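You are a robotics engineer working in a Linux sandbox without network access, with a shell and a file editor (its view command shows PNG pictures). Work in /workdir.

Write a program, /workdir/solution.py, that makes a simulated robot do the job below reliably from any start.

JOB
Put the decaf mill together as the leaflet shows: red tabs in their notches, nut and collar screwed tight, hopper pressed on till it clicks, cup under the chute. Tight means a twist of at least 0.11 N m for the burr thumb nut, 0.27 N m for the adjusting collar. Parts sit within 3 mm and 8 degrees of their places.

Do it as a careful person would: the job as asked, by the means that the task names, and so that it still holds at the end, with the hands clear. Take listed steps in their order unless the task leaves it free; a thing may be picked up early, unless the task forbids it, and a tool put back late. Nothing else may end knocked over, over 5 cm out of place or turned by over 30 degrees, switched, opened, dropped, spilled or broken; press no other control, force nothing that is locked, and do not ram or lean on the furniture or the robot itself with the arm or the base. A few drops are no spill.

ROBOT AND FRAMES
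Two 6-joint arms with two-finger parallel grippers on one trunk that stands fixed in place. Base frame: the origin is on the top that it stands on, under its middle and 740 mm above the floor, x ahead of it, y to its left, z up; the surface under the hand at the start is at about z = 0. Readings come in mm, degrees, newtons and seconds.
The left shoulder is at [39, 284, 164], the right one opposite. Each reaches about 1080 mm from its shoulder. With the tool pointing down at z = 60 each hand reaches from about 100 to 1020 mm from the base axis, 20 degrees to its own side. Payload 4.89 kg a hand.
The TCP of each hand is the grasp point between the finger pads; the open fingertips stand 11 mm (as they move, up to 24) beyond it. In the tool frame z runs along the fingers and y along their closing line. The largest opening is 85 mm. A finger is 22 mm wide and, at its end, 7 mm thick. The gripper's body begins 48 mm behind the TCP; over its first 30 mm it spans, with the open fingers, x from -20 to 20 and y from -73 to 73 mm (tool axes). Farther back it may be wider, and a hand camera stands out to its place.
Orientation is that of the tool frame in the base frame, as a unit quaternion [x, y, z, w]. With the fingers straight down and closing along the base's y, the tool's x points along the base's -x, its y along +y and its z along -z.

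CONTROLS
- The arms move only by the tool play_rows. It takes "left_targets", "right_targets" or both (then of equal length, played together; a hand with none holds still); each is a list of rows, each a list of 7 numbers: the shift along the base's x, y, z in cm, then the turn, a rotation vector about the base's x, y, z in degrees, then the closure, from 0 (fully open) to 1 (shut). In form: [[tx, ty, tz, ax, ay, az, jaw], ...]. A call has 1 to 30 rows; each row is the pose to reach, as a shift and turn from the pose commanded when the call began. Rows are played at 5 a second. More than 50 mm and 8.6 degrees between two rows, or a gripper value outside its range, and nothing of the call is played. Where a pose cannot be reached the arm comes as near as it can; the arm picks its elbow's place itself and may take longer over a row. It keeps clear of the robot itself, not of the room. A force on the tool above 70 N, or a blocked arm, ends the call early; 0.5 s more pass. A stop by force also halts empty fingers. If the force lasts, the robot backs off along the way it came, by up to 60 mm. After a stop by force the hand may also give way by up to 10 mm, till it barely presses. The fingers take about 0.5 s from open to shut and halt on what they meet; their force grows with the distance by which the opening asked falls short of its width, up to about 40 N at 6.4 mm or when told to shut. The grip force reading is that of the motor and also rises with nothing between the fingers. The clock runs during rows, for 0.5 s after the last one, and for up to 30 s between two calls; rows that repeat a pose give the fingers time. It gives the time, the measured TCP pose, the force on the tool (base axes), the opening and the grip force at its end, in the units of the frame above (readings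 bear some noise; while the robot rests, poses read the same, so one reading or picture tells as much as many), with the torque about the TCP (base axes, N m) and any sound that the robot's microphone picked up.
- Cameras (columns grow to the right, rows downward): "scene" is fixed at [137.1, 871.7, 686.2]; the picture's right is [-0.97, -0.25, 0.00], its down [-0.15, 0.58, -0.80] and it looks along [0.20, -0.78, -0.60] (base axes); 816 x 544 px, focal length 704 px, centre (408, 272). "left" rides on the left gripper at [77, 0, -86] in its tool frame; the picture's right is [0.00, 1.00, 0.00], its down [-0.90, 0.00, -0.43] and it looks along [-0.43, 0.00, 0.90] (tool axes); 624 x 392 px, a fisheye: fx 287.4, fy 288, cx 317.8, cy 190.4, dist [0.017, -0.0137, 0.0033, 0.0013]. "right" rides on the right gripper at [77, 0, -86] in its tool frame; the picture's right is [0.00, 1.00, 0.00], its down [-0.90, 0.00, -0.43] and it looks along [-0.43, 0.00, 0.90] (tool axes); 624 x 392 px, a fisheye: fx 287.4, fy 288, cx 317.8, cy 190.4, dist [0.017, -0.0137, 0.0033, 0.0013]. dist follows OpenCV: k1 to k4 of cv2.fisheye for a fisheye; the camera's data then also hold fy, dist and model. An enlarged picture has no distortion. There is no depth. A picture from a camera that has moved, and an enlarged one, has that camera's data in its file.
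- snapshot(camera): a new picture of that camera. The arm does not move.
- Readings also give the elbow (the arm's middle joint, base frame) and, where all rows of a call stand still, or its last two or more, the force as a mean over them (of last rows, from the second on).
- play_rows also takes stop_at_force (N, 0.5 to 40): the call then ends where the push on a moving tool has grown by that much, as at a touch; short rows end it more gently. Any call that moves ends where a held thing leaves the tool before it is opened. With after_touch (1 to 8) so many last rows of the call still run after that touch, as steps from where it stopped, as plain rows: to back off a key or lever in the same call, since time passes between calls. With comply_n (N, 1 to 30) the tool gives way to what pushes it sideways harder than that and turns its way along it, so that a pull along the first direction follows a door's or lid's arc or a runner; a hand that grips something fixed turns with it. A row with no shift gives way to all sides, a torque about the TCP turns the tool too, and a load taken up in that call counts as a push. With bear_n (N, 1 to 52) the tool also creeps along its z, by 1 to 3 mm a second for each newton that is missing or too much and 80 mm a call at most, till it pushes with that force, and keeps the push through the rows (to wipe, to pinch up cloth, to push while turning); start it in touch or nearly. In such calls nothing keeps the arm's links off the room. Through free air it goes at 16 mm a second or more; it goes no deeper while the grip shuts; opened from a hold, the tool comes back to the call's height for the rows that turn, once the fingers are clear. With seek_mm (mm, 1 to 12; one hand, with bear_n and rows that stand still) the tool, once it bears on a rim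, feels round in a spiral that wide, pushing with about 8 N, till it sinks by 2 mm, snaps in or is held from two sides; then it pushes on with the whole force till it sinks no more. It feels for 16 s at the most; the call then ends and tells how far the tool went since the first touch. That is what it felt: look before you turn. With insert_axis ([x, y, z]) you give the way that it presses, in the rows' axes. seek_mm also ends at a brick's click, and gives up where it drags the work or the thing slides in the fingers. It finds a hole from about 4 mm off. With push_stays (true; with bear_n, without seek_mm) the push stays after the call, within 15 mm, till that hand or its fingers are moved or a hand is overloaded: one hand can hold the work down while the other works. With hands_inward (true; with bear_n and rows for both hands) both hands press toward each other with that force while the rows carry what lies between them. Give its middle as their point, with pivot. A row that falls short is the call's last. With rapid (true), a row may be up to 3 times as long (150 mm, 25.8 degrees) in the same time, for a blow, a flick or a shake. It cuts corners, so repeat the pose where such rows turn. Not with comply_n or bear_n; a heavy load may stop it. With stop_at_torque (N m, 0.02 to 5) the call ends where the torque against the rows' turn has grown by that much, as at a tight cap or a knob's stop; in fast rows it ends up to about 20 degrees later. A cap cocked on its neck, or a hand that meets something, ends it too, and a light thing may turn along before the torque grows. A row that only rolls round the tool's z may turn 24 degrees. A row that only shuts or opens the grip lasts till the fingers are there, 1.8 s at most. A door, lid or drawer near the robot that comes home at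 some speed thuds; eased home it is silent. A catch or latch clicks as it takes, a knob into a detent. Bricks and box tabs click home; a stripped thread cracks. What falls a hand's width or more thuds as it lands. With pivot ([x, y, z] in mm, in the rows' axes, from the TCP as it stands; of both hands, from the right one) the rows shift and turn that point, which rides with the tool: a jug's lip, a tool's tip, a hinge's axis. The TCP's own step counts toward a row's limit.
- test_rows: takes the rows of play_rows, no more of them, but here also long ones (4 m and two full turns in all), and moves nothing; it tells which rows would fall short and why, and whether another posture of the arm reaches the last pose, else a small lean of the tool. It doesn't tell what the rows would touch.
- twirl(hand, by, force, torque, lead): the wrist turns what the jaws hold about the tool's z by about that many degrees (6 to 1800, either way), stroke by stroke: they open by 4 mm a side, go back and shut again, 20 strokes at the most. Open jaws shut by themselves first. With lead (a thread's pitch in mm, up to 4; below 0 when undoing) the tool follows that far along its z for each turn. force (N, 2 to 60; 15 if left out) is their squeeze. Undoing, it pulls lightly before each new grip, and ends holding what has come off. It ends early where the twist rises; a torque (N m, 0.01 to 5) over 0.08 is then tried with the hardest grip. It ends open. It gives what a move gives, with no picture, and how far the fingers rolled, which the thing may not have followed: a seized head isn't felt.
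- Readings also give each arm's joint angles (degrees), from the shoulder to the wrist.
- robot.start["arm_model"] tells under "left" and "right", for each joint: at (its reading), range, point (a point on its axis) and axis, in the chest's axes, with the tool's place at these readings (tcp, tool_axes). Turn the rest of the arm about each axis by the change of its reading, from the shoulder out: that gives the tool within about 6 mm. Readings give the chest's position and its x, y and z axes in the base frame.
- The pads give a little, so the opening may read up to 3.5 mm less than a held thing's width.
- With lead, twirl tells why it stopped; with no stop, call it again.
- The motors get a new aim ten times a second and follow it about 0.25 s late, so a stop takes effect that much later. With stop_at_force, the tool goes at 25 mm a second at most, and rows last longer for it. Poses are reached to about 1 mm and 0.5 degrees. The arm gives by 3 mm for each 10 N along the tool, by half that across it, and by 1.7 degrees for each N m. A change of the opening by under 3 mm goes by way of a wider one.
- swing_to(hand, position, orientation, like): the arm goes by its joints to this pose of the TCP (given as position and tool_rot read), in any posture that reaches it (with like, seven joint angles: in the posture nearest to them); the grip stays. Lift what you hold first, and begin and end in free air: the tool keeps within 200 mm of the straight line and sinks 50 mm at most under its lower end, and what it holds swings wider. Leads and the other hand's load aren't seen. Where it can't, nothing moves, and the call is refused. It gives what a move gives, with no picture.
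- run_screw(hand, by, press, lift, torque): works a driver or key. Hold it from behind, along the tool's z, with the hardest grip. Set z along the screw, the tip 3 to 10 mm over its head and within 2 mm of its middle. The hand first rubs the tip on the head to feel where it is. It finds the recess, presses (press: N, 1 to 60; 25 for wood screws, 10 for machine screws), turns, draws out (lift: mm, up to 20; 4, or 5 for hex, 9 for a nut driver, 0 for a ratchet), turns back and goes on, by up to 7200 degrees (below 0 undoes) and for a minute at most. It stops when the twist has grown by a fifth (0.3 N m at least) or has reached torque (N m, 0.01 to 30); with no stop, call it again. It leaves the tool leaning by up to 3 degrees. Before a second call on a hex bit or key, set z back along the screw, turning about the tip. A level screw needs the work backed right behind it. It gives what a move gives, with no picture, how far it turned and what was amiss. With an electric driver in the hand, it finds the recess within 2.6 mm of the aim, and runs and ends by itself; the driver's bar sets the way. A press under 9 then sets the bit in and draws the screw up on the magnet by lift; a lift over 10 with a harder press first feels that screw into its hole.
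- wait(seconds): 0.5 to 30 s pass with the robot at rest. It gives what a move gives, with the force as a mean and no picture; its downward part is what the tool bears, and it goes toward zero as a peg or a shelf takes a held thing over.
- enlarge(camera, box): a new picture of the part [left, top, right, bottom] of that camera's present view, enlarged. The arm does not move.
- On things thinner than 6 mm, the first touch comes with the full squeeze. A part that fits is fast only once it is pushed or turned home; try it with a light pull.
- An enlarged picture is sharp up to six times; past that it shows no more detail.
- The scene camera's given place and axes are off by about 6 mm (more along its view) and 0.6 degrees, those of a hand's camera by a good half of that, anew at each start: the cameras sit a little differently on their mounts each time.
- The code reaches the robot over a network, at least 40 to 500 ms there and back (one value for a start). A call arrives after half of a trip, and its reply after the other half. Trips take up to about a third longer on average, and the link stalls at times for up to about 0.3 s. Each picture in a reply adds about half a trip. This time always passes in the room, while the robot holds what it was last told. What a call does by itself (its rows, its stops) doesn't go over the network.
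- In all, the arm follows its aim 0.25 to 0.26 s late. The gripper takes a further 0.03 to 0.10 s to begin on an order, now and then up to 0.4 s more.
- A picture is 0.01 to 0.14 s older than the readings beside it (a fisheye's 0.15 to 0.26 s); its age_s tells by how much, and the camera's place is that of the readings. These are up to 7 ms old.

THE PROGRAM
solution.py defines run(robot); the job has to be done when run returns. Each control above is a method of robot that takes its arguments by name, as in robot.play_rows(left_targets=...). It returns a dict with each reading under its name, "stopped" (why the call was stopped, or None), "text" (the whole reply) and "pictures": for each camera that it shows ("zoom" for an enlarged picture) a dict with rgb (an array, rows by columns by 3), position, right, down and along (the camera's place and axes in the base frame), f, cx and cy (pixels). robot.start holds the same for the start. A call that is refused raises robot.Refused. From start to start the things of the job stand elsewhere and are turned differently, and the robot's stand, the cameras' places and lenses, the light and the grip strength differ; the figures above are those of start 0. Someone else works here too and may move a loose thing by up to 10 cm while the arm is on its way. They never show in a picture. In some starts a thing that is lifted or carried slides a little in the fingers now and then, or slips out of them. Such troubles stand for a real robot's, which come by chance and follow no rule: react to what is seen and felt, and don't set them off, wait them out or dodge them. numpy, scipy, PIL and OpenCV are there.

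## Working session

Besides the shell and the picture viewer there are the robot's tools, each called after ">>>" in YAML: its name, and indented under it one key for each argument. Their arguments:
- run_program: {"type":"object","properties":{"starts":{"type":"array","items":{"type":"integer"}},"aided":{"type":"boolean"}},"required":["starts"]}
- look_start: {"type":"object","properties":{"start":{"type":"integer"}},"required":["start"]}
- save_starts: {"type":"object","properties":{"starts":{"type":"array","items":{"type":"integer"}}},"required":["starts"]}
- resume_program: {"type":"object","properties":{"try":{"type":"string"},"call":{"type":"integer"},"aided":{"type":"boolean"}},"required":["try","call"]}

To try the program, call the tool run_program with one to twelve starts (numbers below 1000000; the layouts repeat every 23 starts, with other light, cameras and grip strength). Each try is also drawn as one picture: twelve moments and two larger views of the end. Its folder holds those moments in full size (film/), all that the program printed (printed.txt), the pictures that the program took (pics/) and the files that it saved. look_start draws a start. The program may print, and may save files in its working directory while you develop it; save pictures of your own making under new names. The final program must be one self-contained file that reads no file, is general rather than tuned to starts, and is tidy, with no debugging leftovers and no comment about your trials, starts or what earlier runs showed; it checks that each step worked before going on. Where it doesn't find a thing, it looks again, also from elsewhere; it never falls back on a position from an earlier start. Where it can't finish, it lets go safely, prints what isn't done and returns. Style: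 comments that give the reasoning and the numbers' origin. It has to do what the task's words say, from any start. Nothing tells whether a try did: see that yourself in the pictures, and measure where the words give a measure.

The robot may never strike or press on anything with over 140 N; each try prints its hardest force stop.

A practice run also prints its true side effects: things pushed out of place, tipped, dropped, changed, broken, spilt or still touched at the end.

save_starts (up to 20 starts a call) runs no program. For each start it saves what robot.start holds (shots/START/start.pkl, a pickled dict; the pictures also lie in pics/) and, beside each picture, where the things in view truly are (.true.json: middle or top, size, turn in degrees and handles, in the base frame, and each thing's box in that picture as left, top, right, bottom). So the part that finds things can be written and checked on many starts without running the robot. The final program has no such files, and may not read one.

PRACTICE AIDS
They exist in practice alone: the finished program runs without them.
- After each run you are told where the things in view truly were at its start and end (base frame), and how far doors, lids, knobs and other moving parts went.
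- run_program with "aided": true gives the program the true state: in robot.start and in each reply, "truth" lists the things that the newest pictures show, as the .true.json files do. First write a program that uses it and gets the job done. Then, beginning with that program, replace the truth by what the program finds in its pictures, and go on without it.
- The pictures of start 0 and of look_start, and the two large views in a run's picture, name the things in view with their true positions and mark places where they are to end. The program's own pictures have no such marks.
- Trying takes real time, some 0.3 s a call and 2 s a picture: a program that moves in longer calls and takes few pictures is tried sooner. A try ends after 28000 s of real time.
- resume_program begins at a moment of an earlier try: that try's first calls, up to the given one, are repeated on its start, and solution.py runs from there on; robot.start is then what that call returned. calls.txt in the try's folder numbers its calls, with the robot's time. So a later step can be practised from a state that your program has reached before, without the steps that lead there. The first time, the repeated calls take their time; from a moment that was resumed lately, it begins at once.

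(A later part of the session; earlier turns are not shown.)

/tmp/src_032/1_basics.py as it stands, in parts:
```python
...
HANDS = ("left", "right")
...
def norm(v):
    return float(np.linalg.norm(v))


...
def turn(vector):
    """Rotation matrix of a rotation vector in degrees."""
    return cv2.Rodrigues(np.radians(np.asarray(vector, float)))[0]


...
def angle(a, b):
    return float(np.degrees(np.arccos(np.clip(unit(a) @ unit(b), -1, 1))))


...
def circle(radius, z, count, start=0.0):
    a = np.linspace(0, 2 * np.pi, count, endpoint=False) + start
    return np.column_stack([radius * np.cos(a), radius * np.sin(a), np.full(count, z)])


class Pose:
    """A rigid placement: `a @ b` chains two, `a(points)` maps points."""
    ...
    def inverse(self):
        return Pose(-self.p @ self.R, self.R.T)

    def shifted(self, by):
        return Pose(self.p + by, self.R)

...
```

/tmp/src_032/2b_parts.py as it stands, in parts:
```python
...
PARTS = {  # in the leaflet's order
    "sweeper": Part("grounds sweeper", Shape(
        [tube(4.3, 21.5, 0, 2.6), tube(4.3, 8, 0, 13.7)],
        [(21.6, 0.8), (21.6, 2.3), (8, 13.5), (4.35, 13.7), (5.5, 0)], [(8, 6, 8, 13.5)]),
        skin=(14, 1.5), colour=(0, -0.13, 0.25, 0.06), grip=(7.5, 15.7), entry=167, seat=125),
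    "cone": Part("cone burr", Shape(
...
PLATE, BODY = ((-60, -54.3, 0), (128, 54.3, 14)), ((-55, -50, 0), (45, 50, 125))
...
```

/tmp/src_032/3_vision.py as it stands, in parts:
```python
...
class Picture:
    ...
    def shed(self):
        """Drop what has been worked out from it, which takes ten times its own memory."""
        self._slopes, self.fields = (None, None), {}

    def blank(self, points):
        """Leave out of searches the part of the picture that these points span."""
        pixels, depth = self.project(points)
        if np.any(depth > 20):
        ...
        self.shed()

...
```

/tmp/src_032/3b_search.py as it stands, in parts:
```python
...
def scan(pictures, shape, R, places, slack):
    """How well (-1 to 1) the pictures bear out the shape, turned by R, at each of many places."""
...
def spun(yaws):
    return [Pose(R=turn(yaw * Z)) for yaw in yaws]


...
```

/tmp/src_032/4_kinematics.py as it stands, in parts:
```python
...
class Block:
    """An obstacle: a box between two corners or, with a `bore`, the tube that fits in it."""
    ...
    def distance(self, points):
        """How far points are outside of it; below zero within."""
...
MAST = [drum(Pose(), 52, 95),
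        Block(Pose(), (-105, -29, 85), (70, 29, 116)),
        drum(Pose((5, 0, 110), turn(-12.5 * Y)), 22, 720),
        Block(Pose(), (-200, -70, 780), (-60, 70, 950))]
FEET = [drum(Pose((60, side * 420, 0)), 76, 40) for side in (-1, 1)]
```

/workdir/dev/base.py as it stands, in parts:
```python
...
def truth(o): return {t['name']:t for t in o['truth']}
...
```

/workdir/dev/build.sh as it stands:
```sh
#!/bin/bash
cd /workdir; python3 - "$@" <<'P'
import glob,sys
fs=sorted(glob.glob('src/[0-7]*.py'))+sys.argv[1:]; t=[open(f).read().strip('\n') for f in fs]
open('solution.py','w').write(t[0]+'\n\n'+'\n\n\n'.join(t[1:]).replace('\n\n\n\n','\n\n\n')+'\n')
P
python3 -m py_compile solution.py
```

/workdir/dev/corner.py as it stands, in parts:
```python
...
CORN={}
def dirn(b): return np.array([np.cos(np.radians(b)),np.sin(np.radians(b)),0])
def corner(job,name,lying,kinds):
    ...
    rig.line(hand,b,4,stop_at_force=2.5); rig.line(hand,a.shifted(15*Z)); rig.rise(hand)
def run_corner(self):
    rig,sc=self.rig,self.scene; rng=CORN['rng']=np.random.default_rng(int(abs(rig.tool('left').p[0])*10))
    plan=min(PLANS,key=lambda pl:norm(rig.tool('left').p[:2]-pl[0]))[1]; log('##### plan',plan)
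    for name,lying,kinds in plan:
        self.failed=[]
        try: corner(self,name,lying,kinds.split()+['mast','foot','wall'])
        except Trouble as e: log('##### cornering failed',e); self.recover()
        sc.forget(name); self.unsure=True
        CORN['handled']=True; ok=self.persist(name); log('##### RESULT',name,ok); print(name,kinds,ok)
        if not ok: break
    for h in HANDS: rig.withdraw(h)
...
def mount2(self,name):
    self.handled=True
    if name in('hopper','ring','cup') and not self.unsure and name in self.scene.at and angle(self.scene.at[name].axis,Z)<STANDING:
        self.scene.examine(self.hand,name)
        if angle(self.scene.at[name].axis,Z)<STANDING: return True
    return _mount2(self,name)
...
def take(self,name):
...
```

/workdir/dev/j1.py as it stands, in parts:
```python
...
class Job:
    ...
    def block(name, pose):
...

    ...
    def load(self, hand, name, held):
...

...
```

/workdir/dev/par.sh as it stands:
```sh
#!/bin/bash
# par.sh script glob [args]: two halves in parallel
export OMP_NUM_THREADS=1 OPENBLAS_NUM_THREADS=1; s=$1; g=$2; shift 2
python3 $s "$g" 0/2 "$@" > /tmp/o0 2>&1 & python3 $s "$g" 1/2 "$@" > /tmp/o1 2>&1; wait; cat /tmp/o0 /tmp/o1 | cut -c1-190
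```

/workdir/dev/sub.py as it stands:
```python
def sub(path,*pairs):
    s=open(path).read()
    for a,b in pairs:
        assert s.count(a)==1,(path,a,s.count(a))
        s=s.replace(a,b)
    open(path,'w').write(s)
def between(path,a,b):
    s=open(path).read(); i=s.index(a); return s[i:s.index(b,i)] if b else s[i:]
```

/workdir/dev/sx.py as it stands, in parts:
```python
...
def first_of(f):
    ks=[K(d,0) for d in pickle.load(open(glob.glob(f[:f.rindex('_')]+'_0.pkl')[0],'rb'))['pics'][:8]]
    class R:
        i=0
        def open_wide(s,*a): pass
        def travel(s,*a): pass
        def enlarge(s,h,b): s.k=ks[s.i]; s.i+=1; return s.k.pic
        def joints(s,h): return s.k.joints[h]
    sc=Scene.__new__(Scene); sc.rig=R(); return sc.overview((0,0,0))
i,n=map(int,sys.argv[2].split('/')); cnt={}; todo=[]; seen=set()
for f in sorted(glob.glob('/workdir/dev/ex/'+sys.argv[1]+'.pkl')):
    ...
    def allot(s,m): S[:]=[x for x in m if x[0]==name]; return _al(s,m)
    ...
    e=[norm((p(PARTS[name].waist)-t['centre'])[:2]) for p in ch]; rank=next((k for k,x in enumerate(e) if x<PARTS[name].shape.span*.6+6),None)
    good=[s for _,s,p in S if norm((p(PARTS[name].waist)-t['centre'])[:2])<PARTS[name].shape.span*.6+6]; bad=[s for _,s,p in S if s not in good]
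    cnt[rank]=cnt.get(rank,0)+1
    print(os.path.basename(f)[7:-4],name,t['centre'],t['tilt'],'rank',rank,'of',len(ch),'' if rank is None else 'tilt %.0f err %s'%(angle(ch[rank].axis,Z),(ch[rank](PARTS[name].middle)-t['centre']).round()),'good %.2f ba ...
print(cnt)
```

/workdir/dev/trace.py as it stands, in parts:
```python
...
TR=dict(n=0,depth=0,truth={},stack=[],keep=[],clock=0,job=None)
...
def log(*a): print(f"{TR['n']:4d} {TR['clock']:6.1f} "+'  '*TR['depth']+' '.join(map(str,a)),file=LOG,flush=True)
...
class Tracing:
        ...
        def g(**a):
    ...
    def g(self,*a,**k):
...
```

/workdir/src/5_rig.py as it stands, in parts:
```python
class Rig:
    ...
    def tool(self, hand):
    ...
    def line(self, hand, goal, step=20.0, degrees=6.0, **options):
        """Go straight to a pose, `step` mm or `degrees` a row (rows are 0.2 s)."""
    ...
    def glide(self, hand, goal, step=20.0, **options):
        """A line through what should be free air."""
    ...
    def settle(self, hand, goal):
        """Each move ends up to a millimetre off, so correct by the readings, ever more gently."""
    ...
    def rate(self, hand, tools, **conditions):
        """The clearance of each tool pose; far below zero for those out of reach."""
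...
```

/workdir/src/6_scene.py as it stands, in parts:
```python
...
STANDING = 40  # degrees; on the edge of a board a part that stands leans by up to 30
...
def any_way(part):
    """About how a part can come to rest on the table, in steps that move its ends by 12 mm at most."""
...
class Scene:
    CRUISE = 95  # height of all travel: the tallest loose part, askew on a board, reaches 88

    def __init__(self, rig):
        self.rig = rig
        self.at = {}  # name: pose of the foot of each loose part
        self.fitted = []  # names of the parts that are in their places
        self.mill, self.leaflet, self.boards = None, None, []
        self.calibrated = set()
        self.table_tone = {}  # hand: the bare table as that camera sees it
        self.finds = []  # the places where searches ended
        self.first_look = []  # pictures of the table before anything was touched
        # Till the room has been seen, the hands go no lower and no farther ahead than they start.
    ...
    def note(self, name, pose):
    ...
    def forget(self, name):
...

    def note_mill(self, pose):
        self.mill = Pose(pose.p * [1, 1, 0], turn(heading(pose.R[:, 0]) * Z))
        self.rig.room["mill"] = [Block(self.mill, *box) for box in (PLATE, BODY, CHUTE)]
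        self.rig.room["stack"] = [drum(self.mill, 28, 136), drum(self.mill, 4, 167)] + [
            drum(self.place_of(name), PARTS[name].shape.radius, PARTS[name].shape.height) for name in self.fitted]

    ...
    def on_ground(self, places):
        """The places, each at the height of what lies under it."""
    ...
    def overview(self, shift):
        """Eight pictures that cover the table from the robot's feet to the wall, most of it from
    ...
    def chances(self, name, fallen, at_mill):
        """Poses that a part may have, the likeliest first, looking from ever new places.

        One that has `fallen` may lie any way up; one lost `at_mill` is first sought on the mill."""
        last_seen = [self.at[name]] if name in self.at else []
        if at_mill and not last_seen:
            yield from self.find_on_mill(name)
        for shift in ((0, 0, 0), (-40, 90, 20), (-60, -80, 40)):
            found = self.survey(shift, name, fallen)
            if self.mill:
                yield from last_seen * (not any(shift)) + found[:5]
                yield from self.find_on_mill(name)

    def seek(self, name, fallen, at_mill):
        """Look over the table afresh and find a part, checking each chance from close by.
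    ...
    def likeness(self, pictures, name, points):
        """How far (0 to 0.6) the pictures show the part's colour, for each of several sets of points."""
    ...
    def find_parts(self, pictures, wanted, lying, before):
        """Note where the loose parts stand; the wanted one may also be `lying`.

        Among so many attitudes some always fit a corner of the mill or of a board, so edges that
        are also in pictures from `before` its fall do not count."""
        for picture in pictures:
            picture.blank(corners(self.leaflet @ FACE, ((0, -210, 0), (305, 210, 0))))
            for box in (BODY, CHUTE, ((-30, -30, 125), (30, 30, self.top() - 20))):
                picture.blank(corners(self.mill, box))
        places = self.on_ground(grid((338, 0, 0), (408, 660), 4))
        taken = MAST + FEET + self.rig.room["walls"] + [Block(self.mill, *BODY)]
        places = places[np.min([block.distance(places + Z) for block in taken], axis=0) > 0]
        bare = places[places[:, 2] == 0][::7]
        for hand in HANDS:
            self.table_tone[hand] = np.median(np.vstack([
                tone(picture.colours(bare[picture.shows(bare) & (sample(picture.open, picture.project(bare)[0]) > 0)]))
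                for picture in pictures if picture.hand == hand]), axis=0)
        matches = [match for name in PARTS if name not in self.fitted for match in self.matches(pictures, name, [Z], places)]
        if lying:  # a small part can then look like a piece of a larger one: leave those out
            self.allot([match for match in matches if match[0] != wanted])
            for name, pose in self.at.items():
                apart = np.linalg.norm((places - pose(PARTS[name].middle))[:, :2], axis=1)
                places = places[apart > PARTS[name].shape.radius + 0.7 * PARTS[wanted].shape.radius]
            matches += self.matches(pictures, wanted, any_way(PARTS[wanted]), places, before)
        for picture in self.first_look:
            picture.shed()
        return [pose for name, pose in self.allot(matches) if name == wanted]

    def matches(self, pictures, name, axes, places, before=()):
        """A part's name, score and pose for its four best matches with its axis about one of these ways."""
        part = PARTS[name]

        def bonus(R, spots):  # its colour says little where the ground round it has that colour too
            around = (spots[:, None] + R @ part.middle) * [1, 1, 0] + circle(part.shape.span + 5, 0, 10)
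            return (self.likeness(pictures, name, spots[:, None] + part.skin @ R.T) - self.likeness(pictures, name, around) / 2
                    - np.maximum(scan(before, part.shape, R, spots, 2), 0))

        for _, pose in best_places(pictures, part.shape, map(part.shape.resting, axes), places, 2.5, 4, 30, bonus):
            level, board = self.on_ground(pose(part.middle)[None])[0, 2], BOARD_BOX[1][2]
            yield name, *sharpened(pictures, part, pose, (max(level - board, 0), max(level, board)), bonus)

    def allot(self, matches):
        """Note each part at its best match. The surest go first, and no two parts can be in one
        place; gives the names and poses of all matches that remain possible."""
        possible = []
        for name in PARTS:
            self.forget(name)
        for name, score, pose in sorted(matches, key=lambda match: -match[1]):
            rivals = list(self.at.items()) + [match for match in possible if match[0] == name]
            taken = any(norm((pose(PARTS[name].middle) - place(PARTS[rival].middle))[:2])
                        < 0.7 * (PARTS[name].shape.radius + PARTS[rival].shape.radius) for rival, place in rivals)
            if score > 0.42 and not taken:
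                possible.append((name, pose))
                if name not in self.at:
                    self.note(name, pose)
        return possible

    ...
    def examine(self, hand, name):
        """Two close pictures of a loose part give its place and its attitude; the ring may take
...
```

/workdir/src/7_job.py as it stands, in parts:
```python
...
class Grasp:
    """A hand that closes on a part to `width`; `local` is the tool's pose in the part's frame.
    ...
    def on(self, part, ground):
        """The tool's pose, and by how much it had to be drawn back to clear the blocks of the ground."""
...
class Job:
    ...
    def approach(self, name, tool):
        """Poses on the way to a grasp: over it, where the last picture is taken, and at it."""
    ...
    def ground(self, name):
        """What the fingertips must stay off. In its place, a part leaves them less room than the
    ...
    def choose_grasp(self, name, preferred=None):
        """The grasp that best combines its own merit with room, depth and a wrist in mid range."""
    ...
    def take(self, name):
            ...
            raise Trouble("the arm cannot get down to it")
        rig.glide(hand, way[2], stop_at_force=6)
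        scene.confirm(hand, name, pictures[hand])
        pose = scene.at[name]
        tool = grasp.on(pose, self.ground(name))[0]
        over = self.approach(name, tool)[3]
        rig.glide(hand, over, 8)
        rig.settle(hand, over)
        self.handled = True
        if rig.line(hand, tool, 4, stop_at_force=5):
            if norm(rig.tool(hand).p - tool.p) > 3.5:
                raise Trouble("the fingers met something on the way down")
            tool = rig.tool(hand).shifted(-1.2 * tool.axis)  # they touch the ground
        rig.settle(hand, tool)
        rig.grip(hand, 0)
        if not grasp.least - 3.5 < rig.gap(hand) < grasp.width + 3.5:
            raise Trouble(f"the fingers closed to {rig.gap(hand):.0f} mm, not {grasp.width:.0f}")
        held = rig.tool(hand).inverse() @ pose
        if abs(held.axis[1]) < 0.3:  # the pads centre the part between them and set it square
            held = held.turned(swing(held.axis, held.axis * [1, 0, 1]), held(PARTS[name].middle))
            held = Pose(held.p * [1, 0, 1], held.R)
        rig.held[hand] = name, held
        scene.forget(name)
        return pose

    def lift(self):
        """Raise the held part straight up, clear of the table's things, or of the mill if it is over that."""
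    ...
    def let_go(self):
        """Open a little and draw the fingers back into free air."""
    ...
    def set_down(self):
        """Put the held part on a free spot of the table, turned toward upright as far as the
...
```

View /workdir/view/a.jpg

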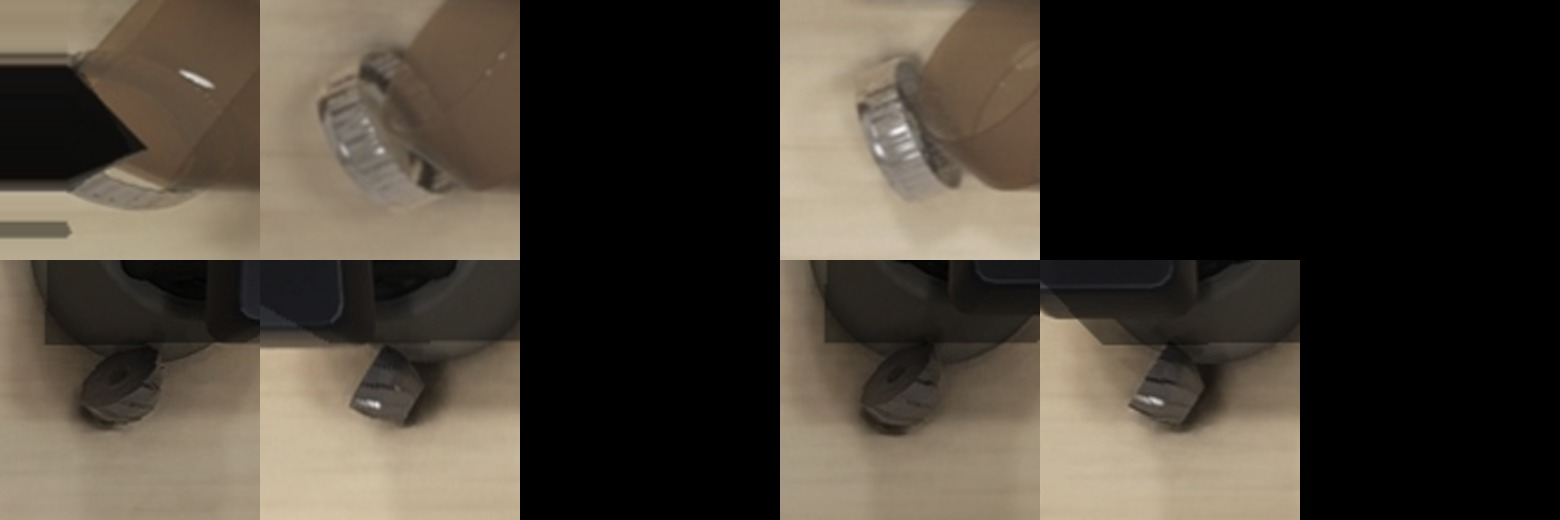

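```bash
cd /workdir; sed -n 1,75p src/3_vision.py
```

```text
# ---------------------------------------------------------------------------------------------
# Seeing: the edges of a shape are laid over enlarged pictures and moved till they match.
# ---------------------------------------------------------------------------------------------

def camera_pose(data):
    axes = np.column_stack([data["right"], data["down"], data["along"]])
    return Pose(data["position"], Rotation.from_matrix(axes).as_matrix())


class Picture:
    """An enlarged picture of a hand camera: a plain pinhole view."""

    def __init__(self, data, hand, mounts, tool, gap):
        self.hand, self.mounts, self.tool, self.gap = hand, mounts, tool, gap
        self.stated = camera_pose(data)
        self.f = data["f"]
        self.centre = np.array([data["cx"], data["cy"]]) - 0.5  # array indices count pixel middles
        self.rgb = np.asarray(data["rgb"])[..., :3]
        self.size = np.array(self.rgb.shape[1::-1])
        self.open = np.ones(self.rgb.shape[:2], np.uint8)  # 0 where known things block the view
        self.shed()

    def shed(self):
        """Drop what has been worked out from it, which takes ten times its own memory."""
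        self._slopes, self.fields = (None, None), {}

    def blank(self, points):
        """Leave out of searches the part of the picture that these points span."""
        pixels, depth = self.project(points)
        if np.any(depth > 20):
            cv2.fillConvexPoly(self.open, cv2.convexHull(np.clip(pixels[depth > 20], -9000, 9000).astype(np.int32)), 0)
        self.shed()

    @property
    def eye(self):
        return self.stated @ self.mounts[self.hand]

    def project(self, points):
        """Pixels and depths of points of the base frame."""
        q = self.eye.inverse()(points)
        depth = np.maximum(q[..., 2], 1.0)
        return self.centre + self.f * q[..., :2] / depth[..., None], depth

    def shows(self, points, margin=4):
        pixels, depth = self.project(points)
        inside = (depth > 30) & np.all((pixels > margin) & (pixels < self.size - margin), axis=-1)
        local = self.tool.inverse()
        return inside & ~hidden_by(finger_boxes(self.gap), local(points), local(self.eye.p))

    def colours(self, points):
        return sample(self.rgb, self.project(points)[0]).astype(float)

    def slopes(self, sigma):
        """Gradients (x and y of each colour), scaled so that a clean edge reads as its step.

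        They are of the logarithm, so that edges count alike on black and on white parts and in
        any light; the 25 added keeps the grain of the darkest pixels from counting."""
        soft = cv2.GaussianBlur(np.log(self.rgb.astype(np.float32) + 25), (0, 0), sigma)
        return [cv2.Sobel(soft, -1, 1 - k, k, scale=np.hypot(sigma, 1.0) * np.sqrt(2 * np.pi) / 8) for k in (0, 1)]

    def contrast(self, pixels, normals, blur):
        """How strong an edge runs square to `normals` at `pixels`; slanting ones count less."""
        sigma = 2 ** (round(2 * np.log2(max(blur, 1.0))) / 2)
        if self._slopes[0] != sigma:  # they are large: keep one set, as integers
            self._slopes = sigma, [(4096 * slope).astype(np.int16) for slope in self.slopes(sigma)]
        gx, gy = (sample(slope, pixels) / np.float32(4096) for slope in self._slopes[1])
        nx, ny = (normals[..., k, None].astype(np.float32) for k in (0, 1))
        across = np.sqrt(np.mean((gx * nx + gy * ny) ** 2, axis=-1))
        along = np.sqrt(np.mean((gy * nx - gx * ny) ** 2, axis=-1))
        return np.maximum(across - 0.7 * along, 0)


def sample(image, pixels):
    flat = np.asarray(pixels, np.float32).reshape(-1, 2)
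    rows = np.resize(flat, (-(-len(flat) // 512) or 1, 512, 2))  # remap wants a 2-D map
```

```bash
cd /workdir; cp src/6_scene.py /tmp/6_a.py; python3 - <<'P'
exec(open('/workdir/dev/sub.py').read())
sub('src/6_scene.py',('''            return (self.likeness(pictures, name, spots[:, None] + part.skin @ R.T) - self.likeness(pictures, name, around) / 2
                    - np.maximum(scan(before, part.shape, R, spots, 2), 0))
''','''            skins = spots[:, None] + part.skin @ R.T
            usual = np.maximum(self.likeness(pictures, name, around) / 2, self.likeness(before, name, skins))
            return self.likeness(pictures, name, skins) - usual - np.maximum(scan(before, part.shape, R, spots, 2), 0)
'''))
sub('dev/sx.py',('''    sc=Scene.__new__(Scene); sc.rig=R(); return sc.overview((0,0,0))
''','''    sc=Scene.__new__(Scene); sc.rig=R(); ps=sc.overview((0,0,0)); c=pickle.load(open(f,'rb'))
    for nm in list(c['pics'][0]['fitted'])+[c['args'][0]]:
        if nm in ks[-1].truth and not os.environ.get('OLD'):
            for p in ps: p.blank(PARTS[nm].shape.hull-PARTS[nm].middle+ks[-1].truth[nm]['centre'])
    return ps
'''),("good=[s for _,s,p in S if norm((p(PARTS[name].waist)-t['centre'])[:2])<PARTS[name].shape.span*.6+6]; bad=[s for _,s,p in S if s not in good]","good=[s for _,s,p in S if norm((p(PARTS[name].waist)-t['centre'])[:2])<PARTS[name].shape.span*.6+6]; bad=[s for _,s,p in S if s not in good and any(p is q for q in ch)]"),
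("*[p.p[:2].round() for p in ch]","*['%.0f,%.0f/%.0f'%(*p.p[:2],angle(p.axis,Z)) for p in ch[:3]]"))
P
dev/par.sh dev/sx.py 'survey_030*' cone collar cup ring lid | cut -c10-190 | sed 's/ err \[[^]]*\]//; s/\.0//g' | sort
```

```text
69_269 cup [146, 51, 27] 90 rank 0 of 1 tilt 90 good 0.75 bad 00 25s 152,79/90
69_293 cup [146, 51, 27] 90 rank 0 of 1 tilt 90 good 0.72 bad 00 24s 152,79/90
72_101 cup [418, -179, 35] 90 rank 0 of 2 tilt 90 good 0.67 bad 0.46 25s 419,-151/90 50,502/10
72_173 collar [322, 232, 17] 180 rank 0 of 1 tilt 10 good 0.90 bad 00 22s 321,237/10
72_328 cone [206, -195, 13] 102 rank 0 of 3 tilt 90 good 0.76 bad 0.58 19s 211,-199/90 280,-76/20 232,6/30
72_400 cone [206, -195, 13] 102 rank 1 of 4 tilt 130 good 0.73 bad 0.88 19s 280,-92/70 212,-199/130 226,8/0
72_457 cone [206, -195, 13] 102 rank 0 of 3 tilt 90 good 0.77 bad 0.56 19s 208,-199/90 276,-76/30 226,9/20
72_657 ring [385, -411, 25] 102 rank 0 of 1 tilt 100 good 0.86 bad 00 21s 399,-420/100
72_698 ring [385, -411, 25] 102 rank 0 of 1 tilt 110 good 0.80 bad 00 20s 401,-418/110
73_225 cup [108, -41, 27] 90 rank 0 of 3 tilt 90 good 0.66 bad 0.56 25s 85,-57/90 511,178/10 560,151/80
73_250 cup [108, -41, 27] 90 rank 0 of 3 tilt 90 good 0.65 bad 0.56 24s 85,-57/90 508,167/20 562,151/80
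74_246 cup [126, -298, 28] 180 rank 0 of 1 tilt 180 good 0.82 bad 00 24s 126,-298/180
78_100 cup [414, 147, 36] 180 rank 0 of 2 tilt 0 good 0.94 bad 0.46 27s 414,148/0 526,138/0
78_596 cone [309, -398, 12] 120 rank 0 of 3 tilt 120 good 0.85 bad 0.57 21s 303,-401/120 249,-15/10 253,63/10
80_684 lid [174, 63, 14] 180 rank 0 of 2 tilt 180 good 16 bad 0.55 30s 176,62/180 268,-23/30
82_489 collar [429, -272, 17] 180 rank 0 of 1 tilt 10 good 0.72 bad 00 25s 427,-277/10
82_559 collar [505, -345, 30] 91 rank None of 0  good 0.37 bad 00 25s
82_600 collar [505, -345, 30] 91 rank None of 3  good 00 bad 0.57 24s -44,-656/120 -52,644/120 48,-320/100
82_646 collar [505, -345, 30] 91 rank None of 3  good 00 bad 0.58 26s -52,-102/120 -52,240/120 -48,-234/120
82_87 cup [102, -89, 27] 90 rank 0 of 1 tilt 50 good 0.66 bad 00 29s 108,-57/50
83_282 cone [300, 101, 12] 120 rank 0 of 3 tilt 130 good 0.75 bad 0.59 22s 296,94/130 278,58/0 138,609/60
83_336 cone [300, 101, 12] 120 rank 0 of 2 tilt 120 good 0.78 bad 0.76 21s 297,95/120 61,-300/80
83_360 cone [300, 101, 12] 120 rank 0 of 2 tilt 130 good 0.73 bad 0.47 22s 296,94/130 138,609/60
87_492 cone [64, -12, 12] 120 rank 0 of 5 tilt 120 good 0.70 bad 0.67 21s 59,-18/120 304,61/100 321,-16/100
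87_549 cone [64, -12, 12] 120 rank None of 4  good 00 bad 0.89 19s 312,-36/70 59,296/80 -60,239/70
87_598 cone [64, -12, 12] 120 rank 1 of 5 tilt 100 good 0.65 bad 0.74 21s 423,111/90 62,-13/100 332,111/90
89_98 cup [-24, -89, 27] 90 rank 0 of 1 tilt 120 good 0.66 bad 00 26s -31,-71/120
: 2, None: 1}
one: 3}
```

```bash
cd /workdir; python3 - <<'P'
exec(open('/workdir/dev/sub.py').read())
sub('src/6_scene.py',(between('src/6_scene.py','        if lying:  # a small part','    def matches(self'),'''        huddled = []
        if lying:  # a small part can then look like a piece of a larger one: such matches come last
            self.allot([match for match in matches if match[0] != wanted])
            apart = np.full(len(places), True)
            for name, pose in self.at.items():
                apart &= (np.linalg.norm((places - pose(PARTS[name].middle))[:, :2], axis=1)
                          > PARTS[name].shape.radius + 0.7 * PARTS[wanted].shape.radius)
            matches += self.matches(pictures, wanted, any_way(PARTS[wanted]), places[apart], before)
            if before and not apart.all():
                huddled = [max(self.matches(pictures, wanted, any_way(PARTS[wanted]), places[~apart], before),
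                               key=lambda match: match[1])]
        for picture in self.first_look:
            picture.shed()
        return ([pose for name, pose in self.allot(matches) if name == wanted][:5]
                + [pose for _, score, pose in huddled if score > self.MATCH])

'''),('''        Among so many attitudes some always fit a corner of the mill or of a board, so edges that
        are also in pictures from `before` its fall do not count."""''','''        Among so many attitudes some always fit a corner of the mill or of a board, so edges and
        colours that are also in pictures from `before` its fall do not count."""'''),
('+ found[:5]','+ found'),('if score > 0.42 and not taken','if score > self.MATCH and not taken'),
('''reaches 88

''','''reaches 88
    MATCH = 0.42  # the least score that is worth a close look; a part in plain view has 0.6 to 1

'''),
('''    def note_mill(self, pose):''','''    def taken_away(self, name):
        """A part has left its place, so the first pictures no longer tell what that looks like."""
        for picture in self.first_look:
            picture.blank(self.at[name](PARTS[name].shape.hull))
        self.forget(name)

    def note_mill(self, pose):'''),
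('''        taken = MAST + FEET + self.rig.room["walls"] + [Block(self.mill, *BODY)]
        places = places[np.min([block.distance(places + Z) for block in taken], axis=0) > 0]''','''        fixtures = MAST + FEET + self.rig.room["walls"] + [Block(self.mill, *BODY)]
        places = places[np.min([block.distance(places + Z) for block in fixtures], axis=0) > 0]'''))
sub('src/7_job.py',('''        scene.forget(name)
        return pose''','''        scene.taken_away(name)
        return pose'''))
P
ONLY="82_559 82_600 82_646 72_328 83_282 72_657" dev/par.sh dev/sx.py 'survey_030*' cone collar cup ring lid | cut -c10-190 | sed 's/ err \[[^]]*\]//; s/\.0//g' | sort
```

```text
 1}
72_328 cone [206, -195, 13] 102 rank 0 of 4 tilt 90 good 0.76 bad 0.58 25s 211,-199/90 280,-76/20 232,6/30
72_657 ring [385, -411, 25] 102 rank 0 of 2 tilt 100 good 0.86 bad 00 27s 399,-420/100 327,344/20
82_559 collar [505, -345, 30] 91 rank None of 1  good 0.37 bad 00 28s 535,-290/60
82_600 collar [505, -345, 30] 91 rank 3 of 4 tilt 90 good 00 bad 0.57 26s -44,-656/120 -52,644/120 48,-320/100
82_646 collar [505, -345, 30] 91 rank None of 4  good 00 bad 0.58 28s -52,-102/120 -52,240/120 -48,-234/120
83_282 cone [300, 101, 12] 120 rank 0 of 4 tilt 130 good 0.75 bad 0.59 23s 296,94/130 278,58/0 138,609/60
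ne: 2}
```

```bash
cd /workdir; python3 - <<'P'
exec(open('/workdir/dev/sub.py').read())
sub('src/6_scene.py',(between('src/6_scene.py','    def taken_away','    def note_mill'),'''    def strike_out(self, name):
        """A part is about to leave its place: the first pictures will no longer tell how that looks."""
        for picture in self.first_look:
            picture.blank(self.at[name](PARTS[name].shape.hull))

'''))
sub('src/7_job.py',('scene.taken_away(name)','scene.forget(name)'),('''        self.handled = True
        if rig.line''','''        self.handled = True
        scene.strike_out(name)
        if rig.line'''))
sub('dev/corner.py',('''def run_corner(self):''','''def spot_for(sc,rng,kind):
    if kind=='mast': n=dirn(rng.uniform(-40,40)); return 49*n,n
    if kind=='foot': m=np.array([1,rng.choice([-1,1]),1]); n=dirn(rng.uniform(10,110))*m; return np.array([60,-420,0])*m+75*n,n
    if kind=='wall': return np.array([sc.leaflet.p[0]+205,rng.uniform(-400,50),0]),-X
    if kind=='side': y=rng.choice([-1,1]); return sc.mill((rng.uniform(-25,20),y*55,0)),y*sc.mill.R[:,1]
    if kind=='back': return sc.mill((-60.5,rng.uniform(-20,20),0)),-sc.mill.R[:,0]
    if kind=='chute': return sc.mill((55,0,14)),sc.mill.R[:,0]
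def place(job,name,kinds):
    rig,sc,rng=job.rig,job.scene,CORN['rng']; part=PARTS[name]; r=part.shape.radius; TR['part']=name
    if name not in sc.at: sc.seek(name,False,False)
    if kinds[0] in PARTS:
        host=kinds[0]; sc.examine(HANDS[int(sc.at[host].p[1]<0)],host)
        while angle(job.take(name).axis,Z)>STANDING: job.lift(); job.set_down()
        job.lift(); hand=job.hand; top=sc.at[host](Z*PARTS[host].shape.height)
        goals=[Pose(top+Z*4,turn(s*Z))@rig.held[hand][1].inverse() for s in range(0,360,30)]
        goal=goals[np.argmax(rig.rate(hand,goals,partner=False,floor=0,ignore=(host,)))]; log('##### INTO',name,host,top)
        rig.travel(hand,goal); rig.settle(hand,goal); job.let_go(); return
    home=sc.at[name]
    for k in range(200):
        kind=kinds[min(k//20,len(kinds)-1)]; p,n=spot_for(sc,rng,kind); q=p+n*(r+1.5)
        hs=sc.on_ground(q+circle(r+1,0,12))[:,2]
        if np.ptp(hs)>0 or min(b.distance(q+5*Z) for o in sc.at if o!=name for b in rig.room[o])<r+10: continue
        q[2]=hs[0]; sc.note(name,Pose(q))
        try: g=job.choose_grasp(name); tool=g.on(sc.at[name],job.ground(name))[0]; way=job.approach(name,tool); break
        except Trouble: log('##### no grasp at',kind,q)
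        finally: sc.note(name,home)
    log('##### PLACE',name,kind,q)
    job.ways_to_grip=lambda nm,h:[Grasp(h,t@g.local,g.width,0) for t in spun(range(0,360,15)) if h==g.hand]
    try:
        while angle(job.take(name).axis,Z)>STANDING: job.lift(); job.set_down()
    finally: del job.ways_to_grip
    job.lift(); hand=job.hand; d=q-(tool@rig.held[hand][1]).p; way=[w.shifted(d) for w in way]
    rig.travel(hand,way[0],way); rig.glide(hand,way[2],stop_at_force=6); rig.glide(hand,way[4],4); rig.settle(hand,way[4]); rig.line(hand,way[5].shifted(Z),2,stop_at_force=4); job.let_go()
def run_corner(self):'''),("try: corner(self,name,lying,kinds.split()+['mast','foot','wall'])","try: corner(self,name,lying,kinds.split()+['mast','foot','wall']) if lying else place(self,name,kinds.split()+['mast','foot','wall'])"))
P
cat > /tmp/plans.py <<'P'

PLANS=[((478.2,293.6),[('sweeper',0,'mast'),('cone',0,'foot'),('nut',0,'collar')]),
((539.1,331.9),[('sweeper',0,'chute'),('cone',0,'mast'),('nut',0,'foot')]),
((494.6,264.6),[('sweeper',0,'foot'),('cone',0,'seal'),('nut',0,'wall')]),
((552.7,323.3),[('sweeper',0,'wall'),('cone',0,'back'),('nut',0,'side')]),
((489.4,274.5),[('sweeper',0,'collar'),('cone',0,'ring'),('nut',0,'mast')]),
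((591.8,342.7),[('sweeper',0,'hopper'),('cone',0,'chute'),('nut',0,'seal')]),
((578.2,452.9),[('hopper',1,'wall'),('cup',1,'mast'),('cup',1,'wall')]),
((650.3,341.1),[('sweeper',0,'seal'),('cone',0,'wall'),('nut',0,'ring')])]
P
sed -i "s/if name in('hopper','ring','cup') and not self.unsure and/if name in('hopper','ring','cup') and (self.unsure and (self.scene.seek(name,True,False) or setattr(self,'unsure',False)) or True) and/" dev/corner.py
dev/build.sh dev/trace.py dev/corner.py /tmp/plans.py
```

```text
(no output)
```

>>> run_program:
  starts: [4,5,7,11,13,18,20,9]
  aided: true

```text
start 4: the program ran to its end; ended at 2388 s after 1160 calls; force stops 0; side effects: none; picture: runs/035_start4/film.png
truly, at the start (base frame, mm): decaf mill middle [531.0, -10.0, 84.0], turned 97.0 degrees; grounds sweeper middle [289.0, 61.0, 7.0], turned -2.0 degrees; cone burr middle [389.0, 290.0, 17.0], turned -31.0 degrees; ring burr middle [406.0, 143.0, 26.0], turned 94.0 degrees; hopper seal middle [477.0, -138.0, 10.0], turned -66.0 degrees; small hopper lid middle [293.0, -356.0, 14.0], turned -34.0 degrees; grounds cup middle [299.0, -41.0, 28.0], turned 15.0 degrees; burr thumb nut middle [227.0, -83.0, 7.0], turned 14.0 degrees; adjusting collar middle [265.0, 158.0, 17.0], turned -133.0 degrees; small hopper middle [427.0, -287.0, 44.0], turned -53.0 degrees; mill leaflet middle [594.0, 360.0, 133.0], turned -90.0 degrees; mill fittings board middle [340.0, -204.0, 4.0], turned -89.0 degrees; mill parts board middle [345.0, 226.0, 4.0], turned -91.0 degrees
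truly, at the end (base frame, mm): decaf mill middle [531.0, -10.0, 84.0], turned 97.0 degrees; grounds sweeper middle [497.0, -14.0, 132.0], turned -80.0 degrees; cone burr middle [498.0, -14.0, 148.0], turned -97.0 degrees; ring burr middle [407.0, 143.0, 26.0], turned 94.0 degrees; hopper seal middle [477.0, -138.0, 10.0], turned -66.0 degrees; small hopper lid middle [293.0, -356.0, 14.0], turned -34.0 degrees; grounds cup middle [299.0, -41.0, 28.0], turned 15.0 degrees; burr thumb nut middle [265.0, 159.0, 15.0], turned -83.0 degrees; adjusting collar middle [265.0, 159.0, 17.0], turned -133.0 degrees; small hopper middle [427.0, -287.0, 44.0], turned -53.0 degrees; mill leaflet middle [594.0, 360.0, 133.0], turned -90.0 degrees; mill parts board middle [346.0, 226.0, 4.0], turned -91.0 degrees; mill fittings board middle [340.0, -204.0, 4.0], turned -89.0 degrees
sweeper mast True
cone foot True
burr thumb nut: the fingers met something on the way down
burr thumb nut: the fingers met something on the way down
burr thumb nut: the burr thumb nut is nowhere to be seen
burr thumb nut: the fingers met something on the way down
burr thumb nut: the fingers met something on the way down
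burr thumb nut: the burr thumb nut is nowhere to be seen
burr thumb nut: the fingers met something on the way down
burr thumb nut: the fingers met something on the way down
burr thumb nut: the burr thumb nut is nowhere to be seen
nut collar False

start 5: the program ran to its end; ended at 761 s after 345 calls; force stops 0; side effects: none; picture: runs/035_start5/film.png
truly, at the start (base frame, mm): decaf mill middle [340.0, 10.0, 84.0], turned -90.0 degrees; grounds sweeper middle [208.0, 170.0, 13.0], turned -170.0 degrees; cone burr middle [418.0, 116.0, 15.0], turned -14.0 degrees; ring burr middle [293.0, 290.0, 26.0], turned -89.0 degrees; hopper seal middle [191.0, 6.0, 5.0], turned 49.0 degrees; small hopper lid middle [246.0, -252.0, 22.0], turned -39.0 degrees; grounds cup middle [495.0, -16.0, 28.0], turned -67.0 degrees; burr thumb nut middle [255.0, 233.0, 15.0], turned -8.0 degrees; adjusting collar middle [441.0, 227.0, 17.0], turned -12.0 degrees; small hopper middle [456.0, -295.0, 44.0], turned 101.0 degrees; mill leaflet middle [604.0, 289.0, 133.0], turned -90.0 degrees; mill parts board middle [338.0, 223.0, 4.0], turned -88.0 degrees; mill fittings board middle [348.0, -203.0, 4.0], turned -95.0 degrees
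truly, at the end (base frame, mm): decaf mill middle [340.0, 10.0, 84.0], turned -90.0 degrees; grounds sweeper middle [374.0, 10.0, 132.0], turned -169.0 degrees; cone burr middle [374.0, 10.0, 148.0], turned -108.0 degrees; ring burr middle [293.0, 290.0, 26.0], turned -88.0 degrees; hopper seal middle [191.0, 6.0, 5.0], turned 49.0 degrees; small hopper lid middle [246.0, -252.0, 22.0], turned -39.0 degrees; grounds cup middle [495.0, -16.0, 28.0], turned -67.0 degrees; burr thumb nut middle [374.0, 10.0, 164.0], turned 85.0 degrees; adjusting collar middle [441.0, 227.0, 17.0], turned -12.0 degrees; small hopper middle [456.0, -295.0, 44.0], turned 101.0 degrees; mill leaflet middle [604.0, 289.0, 133.0], turned -90.0 degrees; mill parts board middle [338.0, 223.0, 4.0], turned -88.0 degrees; mill fittings board middle [348.0, -203.0, 4.0], turned -95.0 degrees
sweeper chute True
cone mast True
nut foot True

start 7: the program ran to its end; ended at 2080 s after 983 calls; force stops 0; side effects: none; picture: runs/035_start7/film.png
truly, at the start (base frame, mm): decaf mill middle [340.0, 10.0, 84.0], turned -90.0 degrees; grounds sweeper middle [268.0, 100.0, 15.0], turned 93.0 degrees; cone burr middle [142.0, 222.0, 9.0], turned 155.0 degrees; ring burr middle [346.0, 144.0, 26.0], turned -169.0 degrees; hopper seal middle [196.0, -280.0, 9.0], turned 6.0 degrees; small hopper lid middle [296.0, -299.0, 22.0], turned 76.0 degrees; grounds cup middle [497.0, -36.0, 28.0], turned 38.0 degrees; burr thumb nut middle [144.0, 288.0, 7.0], turned -168.0 degrees; adjusting collar middle [243.0, 378.0, 9.0], turned 92.0 degrees; small hopper middle [450.0, -239.0, 44.0], turned 38.0 degrees; mill leaflet middle [612.0, 345.0, 133.0], turned -90.0 degrees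; mill fittings board middle [340.0, -200.0, 4.0], turned -90.0 degrees; mill parts board middle [339.0, 204.0, 4.0], turned -90.0 degrees
truly, at the end (base frame, mm): decaf mill middle [340.0, 10.0, 84.0], turned -90.0 degrees; grounds sweeper middle [128.0, 388.0, 7.0], turned -144.0 degrees; cone burr middle [142.0, 222.0, 9.0], turned 155.0 degrees; ring burr middle [346.0, 144.0, 26.0], turned -169.0 degrees; hopper seal middle [196.0, -280.0, 9.0], turned 6.0 degrees; small hopper lid middle [296.0, -299.0, 22.0], turned 76.0 degrees; grounds cup middle [497.0, -36.0, 28.0], turned 38.0 degrees; burr thumb nut middle [144.0, 288.0, 7.0], turned -168.0 degrees; adjusting collar middle [243.0, 378.0, 9.0], turned 92.0 degrees; small hopper middle [450.0, -239.0, 44.0], turned 38.0 degrees; mill leaflet middle [612.0, 345.0, 133.0], turned -90.0 degrees; mill parts board middle [339.0, 204.0, 4.0], turned -90.0 degrees; mill fittings board middle [340.0, -200.0, 4.0], turned -90.0 degrees
grounds sweeper: the left hand was held up on its way (out of reach)
grounds sweeper: the left hand was held up on its way (out of reach)
grounds sweeper: the grounds sweeper is nowhere to be seen
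grounds sweeper: the fingers closed to 0 mm, not 16
grounds sweeper: no hand can get at it
grounds sweeper: no hand can get at it
grounds sweeper: no hand can get at it
grounds sweeper: the grounds sweeper is nowhere to be seen
grounds sweeper: no hand can get at it
grounds sweeper: the grounds sweeper is nowhere to be seen
sweeper foot False

start 11: the program ran to its end; ended at 855 s after 404 calls; force stops 0; side effects: none; picture: runs/035_start11/film.png
truly, at the start (base frame, mm): decaf mill middle [328.0, -43.0, 84.0], turned -88.0 degrees; grounds sweeper middle [468.0, -27.0, 7.0], turned -102.0 degrees; cone burr middle [287.0, 137.0, 17.0], turned -18.0 degrees; ring burr middle [356.0, 187.0, 26.0], turned -16.0 degrees; hopper seal middle [166.0, -63.0, 5.0], turned -92.0 degrees; small hopper lid middle [276.0, -366.0, 20.0], turned 122.0 degrees; grounds cup middle [232.0, 69.0, 36.0], turned -21.0 degrees; burr thumb nut middle [323.0, 303.0, 7.0], turned 58.0 degrees; adjusting collar middle [155.0, 166.0, 9.0], turned 33.0 degrees; small hopper middle [461.0, -172.0, 44.0], turned 55.0 degrees; mill leaflet middle [600.0, 258.0, 133.0], turned -88.0 degrees; mill fittings board middle [340.0, -250.0, 4.0], turned -90.0 degrees
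truly, at the end (base frame, mm): decaf mill middle [328.0, -43.0, 84.0], turned -88.0 degrees; grounds sweeper middle [361.0, -43.0, 132.0], turned 157.0 degrees; cone burr middle [361.0, -42.0, 148.0], turned -24.0 degrees; ring burr middle [356.0, 187.0, 26.0], turned -16.0 degrees; hopper seal middle [166.0, -63.0, 5.0], turned -92.0 degrees; small hopper lid middle [276.0, -366.0, 20.0], turned 122.0 degrees; grounds cup middle [232.0, 69.0, 36.0], turned -21.0 degrees; burr thumb nut middle [362.0, -42.0, 164.0], turned 18.0 degrees; adjusting collar middle [155.0, 166.0, 9.0], turned 33.0 degrees; small hopper middle [461.0, -172.0, 44.0], turned 55.0 degrees; mill leaflet middle [600.0, 258.0, 133.0], turned -88.0 degrees; mill fittings board middle [340.0, -250.0, 4.0], turned -90.0 degrees; mill parts board middle [340.0, 170.0, 4.0], turned -90.0 degrees
sweeper wall True
cone back True
nut side True

start 13: the program ran to its end; ended at 1435 s after 682 calls; force stops 0; side effects: none; picture: runs/035_start13/film.png
truly, at the start (base frame, mm): decaf mill middle [460.0, -66.0, 84.0], turned 88.0 degrees; grounds sweeper middle [138.0, -189.0, 7.0], turned 80.0 degrees; cone burr middle [424.0, 251.0, 17.0], turned -40.0 degrees; ring burr middle [333.0, 323.0, 18.0], turned -97.0 degrees; hopper seal middle [166.0, 0.0, 5.0], turned 55.0 degrees; small hopper lid middle [356.0, -255.0, 22.0], turned -101.0 degrees; grounds cup middle [177.0, -98.0, 28.0], turned 175.0 degrees; burr thumb nut middle [383.0, 32.0, 7.0], turned -2.0 degrees; adjusting collar middle [291.0, 114.0, 17.0], turned -28.0 degrees; small hopper middle [551.0, -316.0, 36.0], turned 144.0 degrees; mill leaflet middle [614.0, 218.0, 133.0], turned -91.0 degrees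; mill parts board middle [331.0, 172.0, 4.0], turned -88.0 degrees; mill fittings board middle [333.0, -259.0, 4.0], turned -92.0 degrees
truly, at the end (base frame, mm): decaf mill middle [460.0, -66.0, 84.0], turned 88.0 degrees; grounds sweeper middle [426.0, -65.0, 132.0], turned 72.0 degrees; cone burr middle [334.0, 323.0, 9.0], turned -167.0 degrees; ring burr middle [333.0, 323.0, 18.0], turned -97.0 degrees; hopper seal middle [166.0, 0.0, 5.0], turned 55.0 degrees; small hopper lid middle [356.0, -255.0, 22.0], turned -101.0 degrees; grounds cup middle [177.0, -98.0, 28.0], turned 175.0 degrees; burr thumb nut middle [383.0, 32.0, 7.0], turned -2.0 degrees; adjusting collar middle [155.0, 173.0, 9.0], turned -62.0 degrees; small hopper middle [551.0, -316.0, 36.0], turned 144.0 degrees; mill fittings board middle [333.0, -259.0, 4.0], turned -92.0 degrees; mill leaflet middle [614.0, 218.0, 133.0], turned -91.0 degrees; mill parts board middle [331.0, 172.0, 4.0], turned -88.0 degrees
grounds sweeper: it slipped out of the fingers
grounds sweeper: it slipped out of the fingers
sweeper collar True
cone burr: no hand can get at it
cone burr: no hand can get at it
cone burr: no hand can get at it
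cone burr: no hand can get at it
cone burr: no hand can get at it
cone burr: no hand can get at it
cone burr: no hand can get at it
cone burr: no hand can get at it
cone burr: no hand can get at it
cone burr: no hand can get at it
cone burr: no hand can get at it
cone burr: no hand can get at it
cone burr: no hand can get at it
cone burr: no hand can get at it
cone ring False

start 18: the program ran to its end; ended at 858 s after 384 calls; force stops 0; side effects: none; picture: runs/035_start18/film.png
truly, at the start (base frame, mm): decaf mill middle [331.0, 29.0, 84.0], turned -81.0 degrees; grounds sweeper middle [425.0, 338.0, 12.0], turned -149.0 degrees; cone burr middle [245.0, 236.0, 17.0], turned 162.0 degrees; ring burr middle [214.0, 336.0, 22.0], turned -133.0 degrees; hopper seal middle [455.0, -155.0, 13.0], turned 179.0 degrees; small hopper lid middle [216.0, -271.0, 21.0], turned -40.0 degrees; grounds cup middle [133.0, -116.0, 28.0], turned -172.0 degrees; burr thumb nut middle [306.0, 127.0, 15.0], turned 110.0 degrees; adjusting collar middle [428.0, 170.0, 17.0], turned -139.0 degrees; small hopper middle [342.0, -189.0, 44.0], turned -154.0 degrees; mill leaflet middle [589.0, 282.0, 133.0], turned -88.0 degrees; mill fittings board middle [344.0, -193.0, 4.0], turned -90.0 degrees
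truly, at the end (base frame, mm): decaf mill middle [331.0, 29.0, 84.0], turned -81.0 degrees; grounds sweeper middle [365.0, 34.0, 132.0], turned 39.0 degrees; cone burr middle [365.0, 35.0, 148.0], turned 143.0 degrees; ring burr middle [214.0, 336.0, 22.0], turned -133.0 degrees; hopper seal middle [366.0, -350.0, 5.0], turned 149.0 degrees; small hopper lid middle [216.0, -271.0, 21.0], turned -40.0 degrees; grounds cup middle [133.0, -116.0, 28.0], turned -172.0 degrees; burr thumb nut middle [365.0, 34.0, 164.0], turned -120.0 degrees; adjusting collar middle [428.0, 170.0, 17.0], turned -139.0 degrees; small hopper middle [540.0, -315.0, 36.0], turned 176.0 degrees; mill leaflet middle [589.0, 282.0, 133.0], turned -88.0 degrees; mill parts board middle [340.0, 220.0, 4.0], turned -90.0 degrees; mill fittings board middle [344.0, -193.0, 4.0], turned -90.0 degrees
sweeper hopper True
cone chute True
nut seal True

start 20: the program ran to its end; ended at 1951 s after 928 calls; force stops 0; side effects: none; picture: runs/035_start20/film.png
truly, at the start (base frame, mm): decaf mill middle [336.0, 5.0, 84.0], turned -91.0 degrees; grounds sweeper middle [238.0, 108.0, 13.0], turned 93.0 degrees; cone burr middle [228.0, 320.0, 17.0], turned -60.0 degrees; ring burr middle [186.0, 13.0, 18.0], turned -156.0 degrees; hopper seal middle [162.0, 140.0, 5.0], turned 80.0 degrees; small hopper lid middle [170.0, -242.0, 18.0], turned 71.0 degrees; grounds cup middle [451.0, -167.0, 36.0], turned -94.0 degrees; burr thumb nut middle [404.0, 365.0, 7.0], turned -24.0 degrees; adjusting collar middle [302.0, 243.0, 17.0], turned 111.0 degrees; small hopper middle [326.0, -221.0, 44.0], turned -88.0 degrees; mill leaflet middle [621.0, 323.0, 133.0], turned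 -90.0 degrees
truly, at the end (base frame, mm): decaf mill middle [336.0, 5.0, 84.0], turned -91.0 degrees; grounds sweeper middle [238.0, 108.0, 13.0], turned 93.0 degrees; cone burr middle [228.0, 320.0, 17.0], turned -60.0 degrees; ring burr middle [186.0, 13.0, 18.0], turned -156.0 degrees; hopper seal middle [162.0, 140.0, 5.0], turned 80.0 degrees; small hopper lid middle [170.0, -242.0, 18.0], turned 71.0 degrees; grounds cup middle [714.0, -157.0, 27.0], turned 26.0 degrees; burr thumb nut middle [404.0, 365.0, 7.0], turned -24.0 degrees; adjusting collar middle [302.0, 243.0, 17.0], turned 111.0 degrees; small hopper middle [537.0, -305.0, 36.0], turned -161.0 degrees; mill parts board middle [340.0, 220.0, 4.0], turned -90.0 degrees; mill fittings board middle [332.0, -197.0, 4.0], turned -97.0 degrees; mill leaflet middle [621.0, 323.0, 133.0], turned -90.0 degrees
hopper wall True
cup mast True
grounds cup: no hand can get at it
grounds cup: no hand can get at it
grounds cup: the grounds cup is nowhere to be seen
grounds cup: no hand can get at it
grounds cup: no hand can get at it
grounds cup: the grounds cup is nowhere to be seen
grounds cup: no hand can get at it
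grounds cup: no hand can get at it
grounds cup: the grounds cup is nowhere to be seen
cup wall False

start 9: the program ran to its end; ended at 959 s after 456 calls; force stops 0; side effects: none; picture: runs/035_start9/film.png
truly, at the start (base frame, mm): decaf mill middle [331.0, 19.0, 84.0], turned -94.0 degrees; grounds sweeper middle [210.0, -118.0, 14.0], turned -169.0 degrees; cone burr middle [278.0, 182.0, 17.0], turned -7.0 degrees; ring burr middle [279.0, 350.0, 22.0], turned 113.0 degrees; hopper seal middle [182.0, -9.0, 5.0], turned -74.0 degrees; small hopper lid middle [297.0, -109.0, 22.0], turned 98.0 degrees; grounds cup middle [202.0, -288.0, 33.0], turned -164.0 degrees; burr thumb nut middle [459.0, 127.0, 15.0], turned -114.0 degrees; adjusting collar middle [154.0, 208.0, 9.0], turned 166.0 degrees; small hopper middle [407.0, -294.0, 44.0], turned -61.0 degrees; mill leaflet middle [602.0, 327.0, 133.0], turned -90.0 degrees; mill fittings board middle [340.0, -200.0, 4.0], turned -90.0 degrees
truly, at the end (base frame, mm): decaf mill middle [331.0, 18.0, 84.0], turned -94.0 degrees; grounds sweeper middle [364.0, 16.0, 132.0], turned 35.0 degrees; cone burr middle [365.0, 16.0, 148.0], turned -45.0 degrees; ring burr middle [280.0, 350.0, 22.0], turned 113.0 degrees; hopper seal middle [120.0, -139.0, 5.0], turned -74.0 degrees; small hopper lid middle [297.0, -109.0, 22.0], turned 98.0 degrees; grounds cup middle [202.0, -288.0, 33.0], turned -164.0 degrees; burr thumb nut middle [364.0, 16.0, 164.0], turned 32.0 degrees; adjusting collar middle [154.0, 208.0, 9.0], turned 166.0 degrees; small hopper middle [407.0, -294.0, 44.0], turned -61.0 degrees; mill leaflet middle [602.0, 327.0, 133.0], turned -90.0 degrees; mill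 parts board middle [340.0, 220.0, 4.0], turned -90.0 degrees; mill fittings board middle [340.0, -200.0, 4.0], turned -90.0 degrees
grounds sweeper: it slipped out of the fingers
sweeper seal True
cone wall True
nut ring True
```

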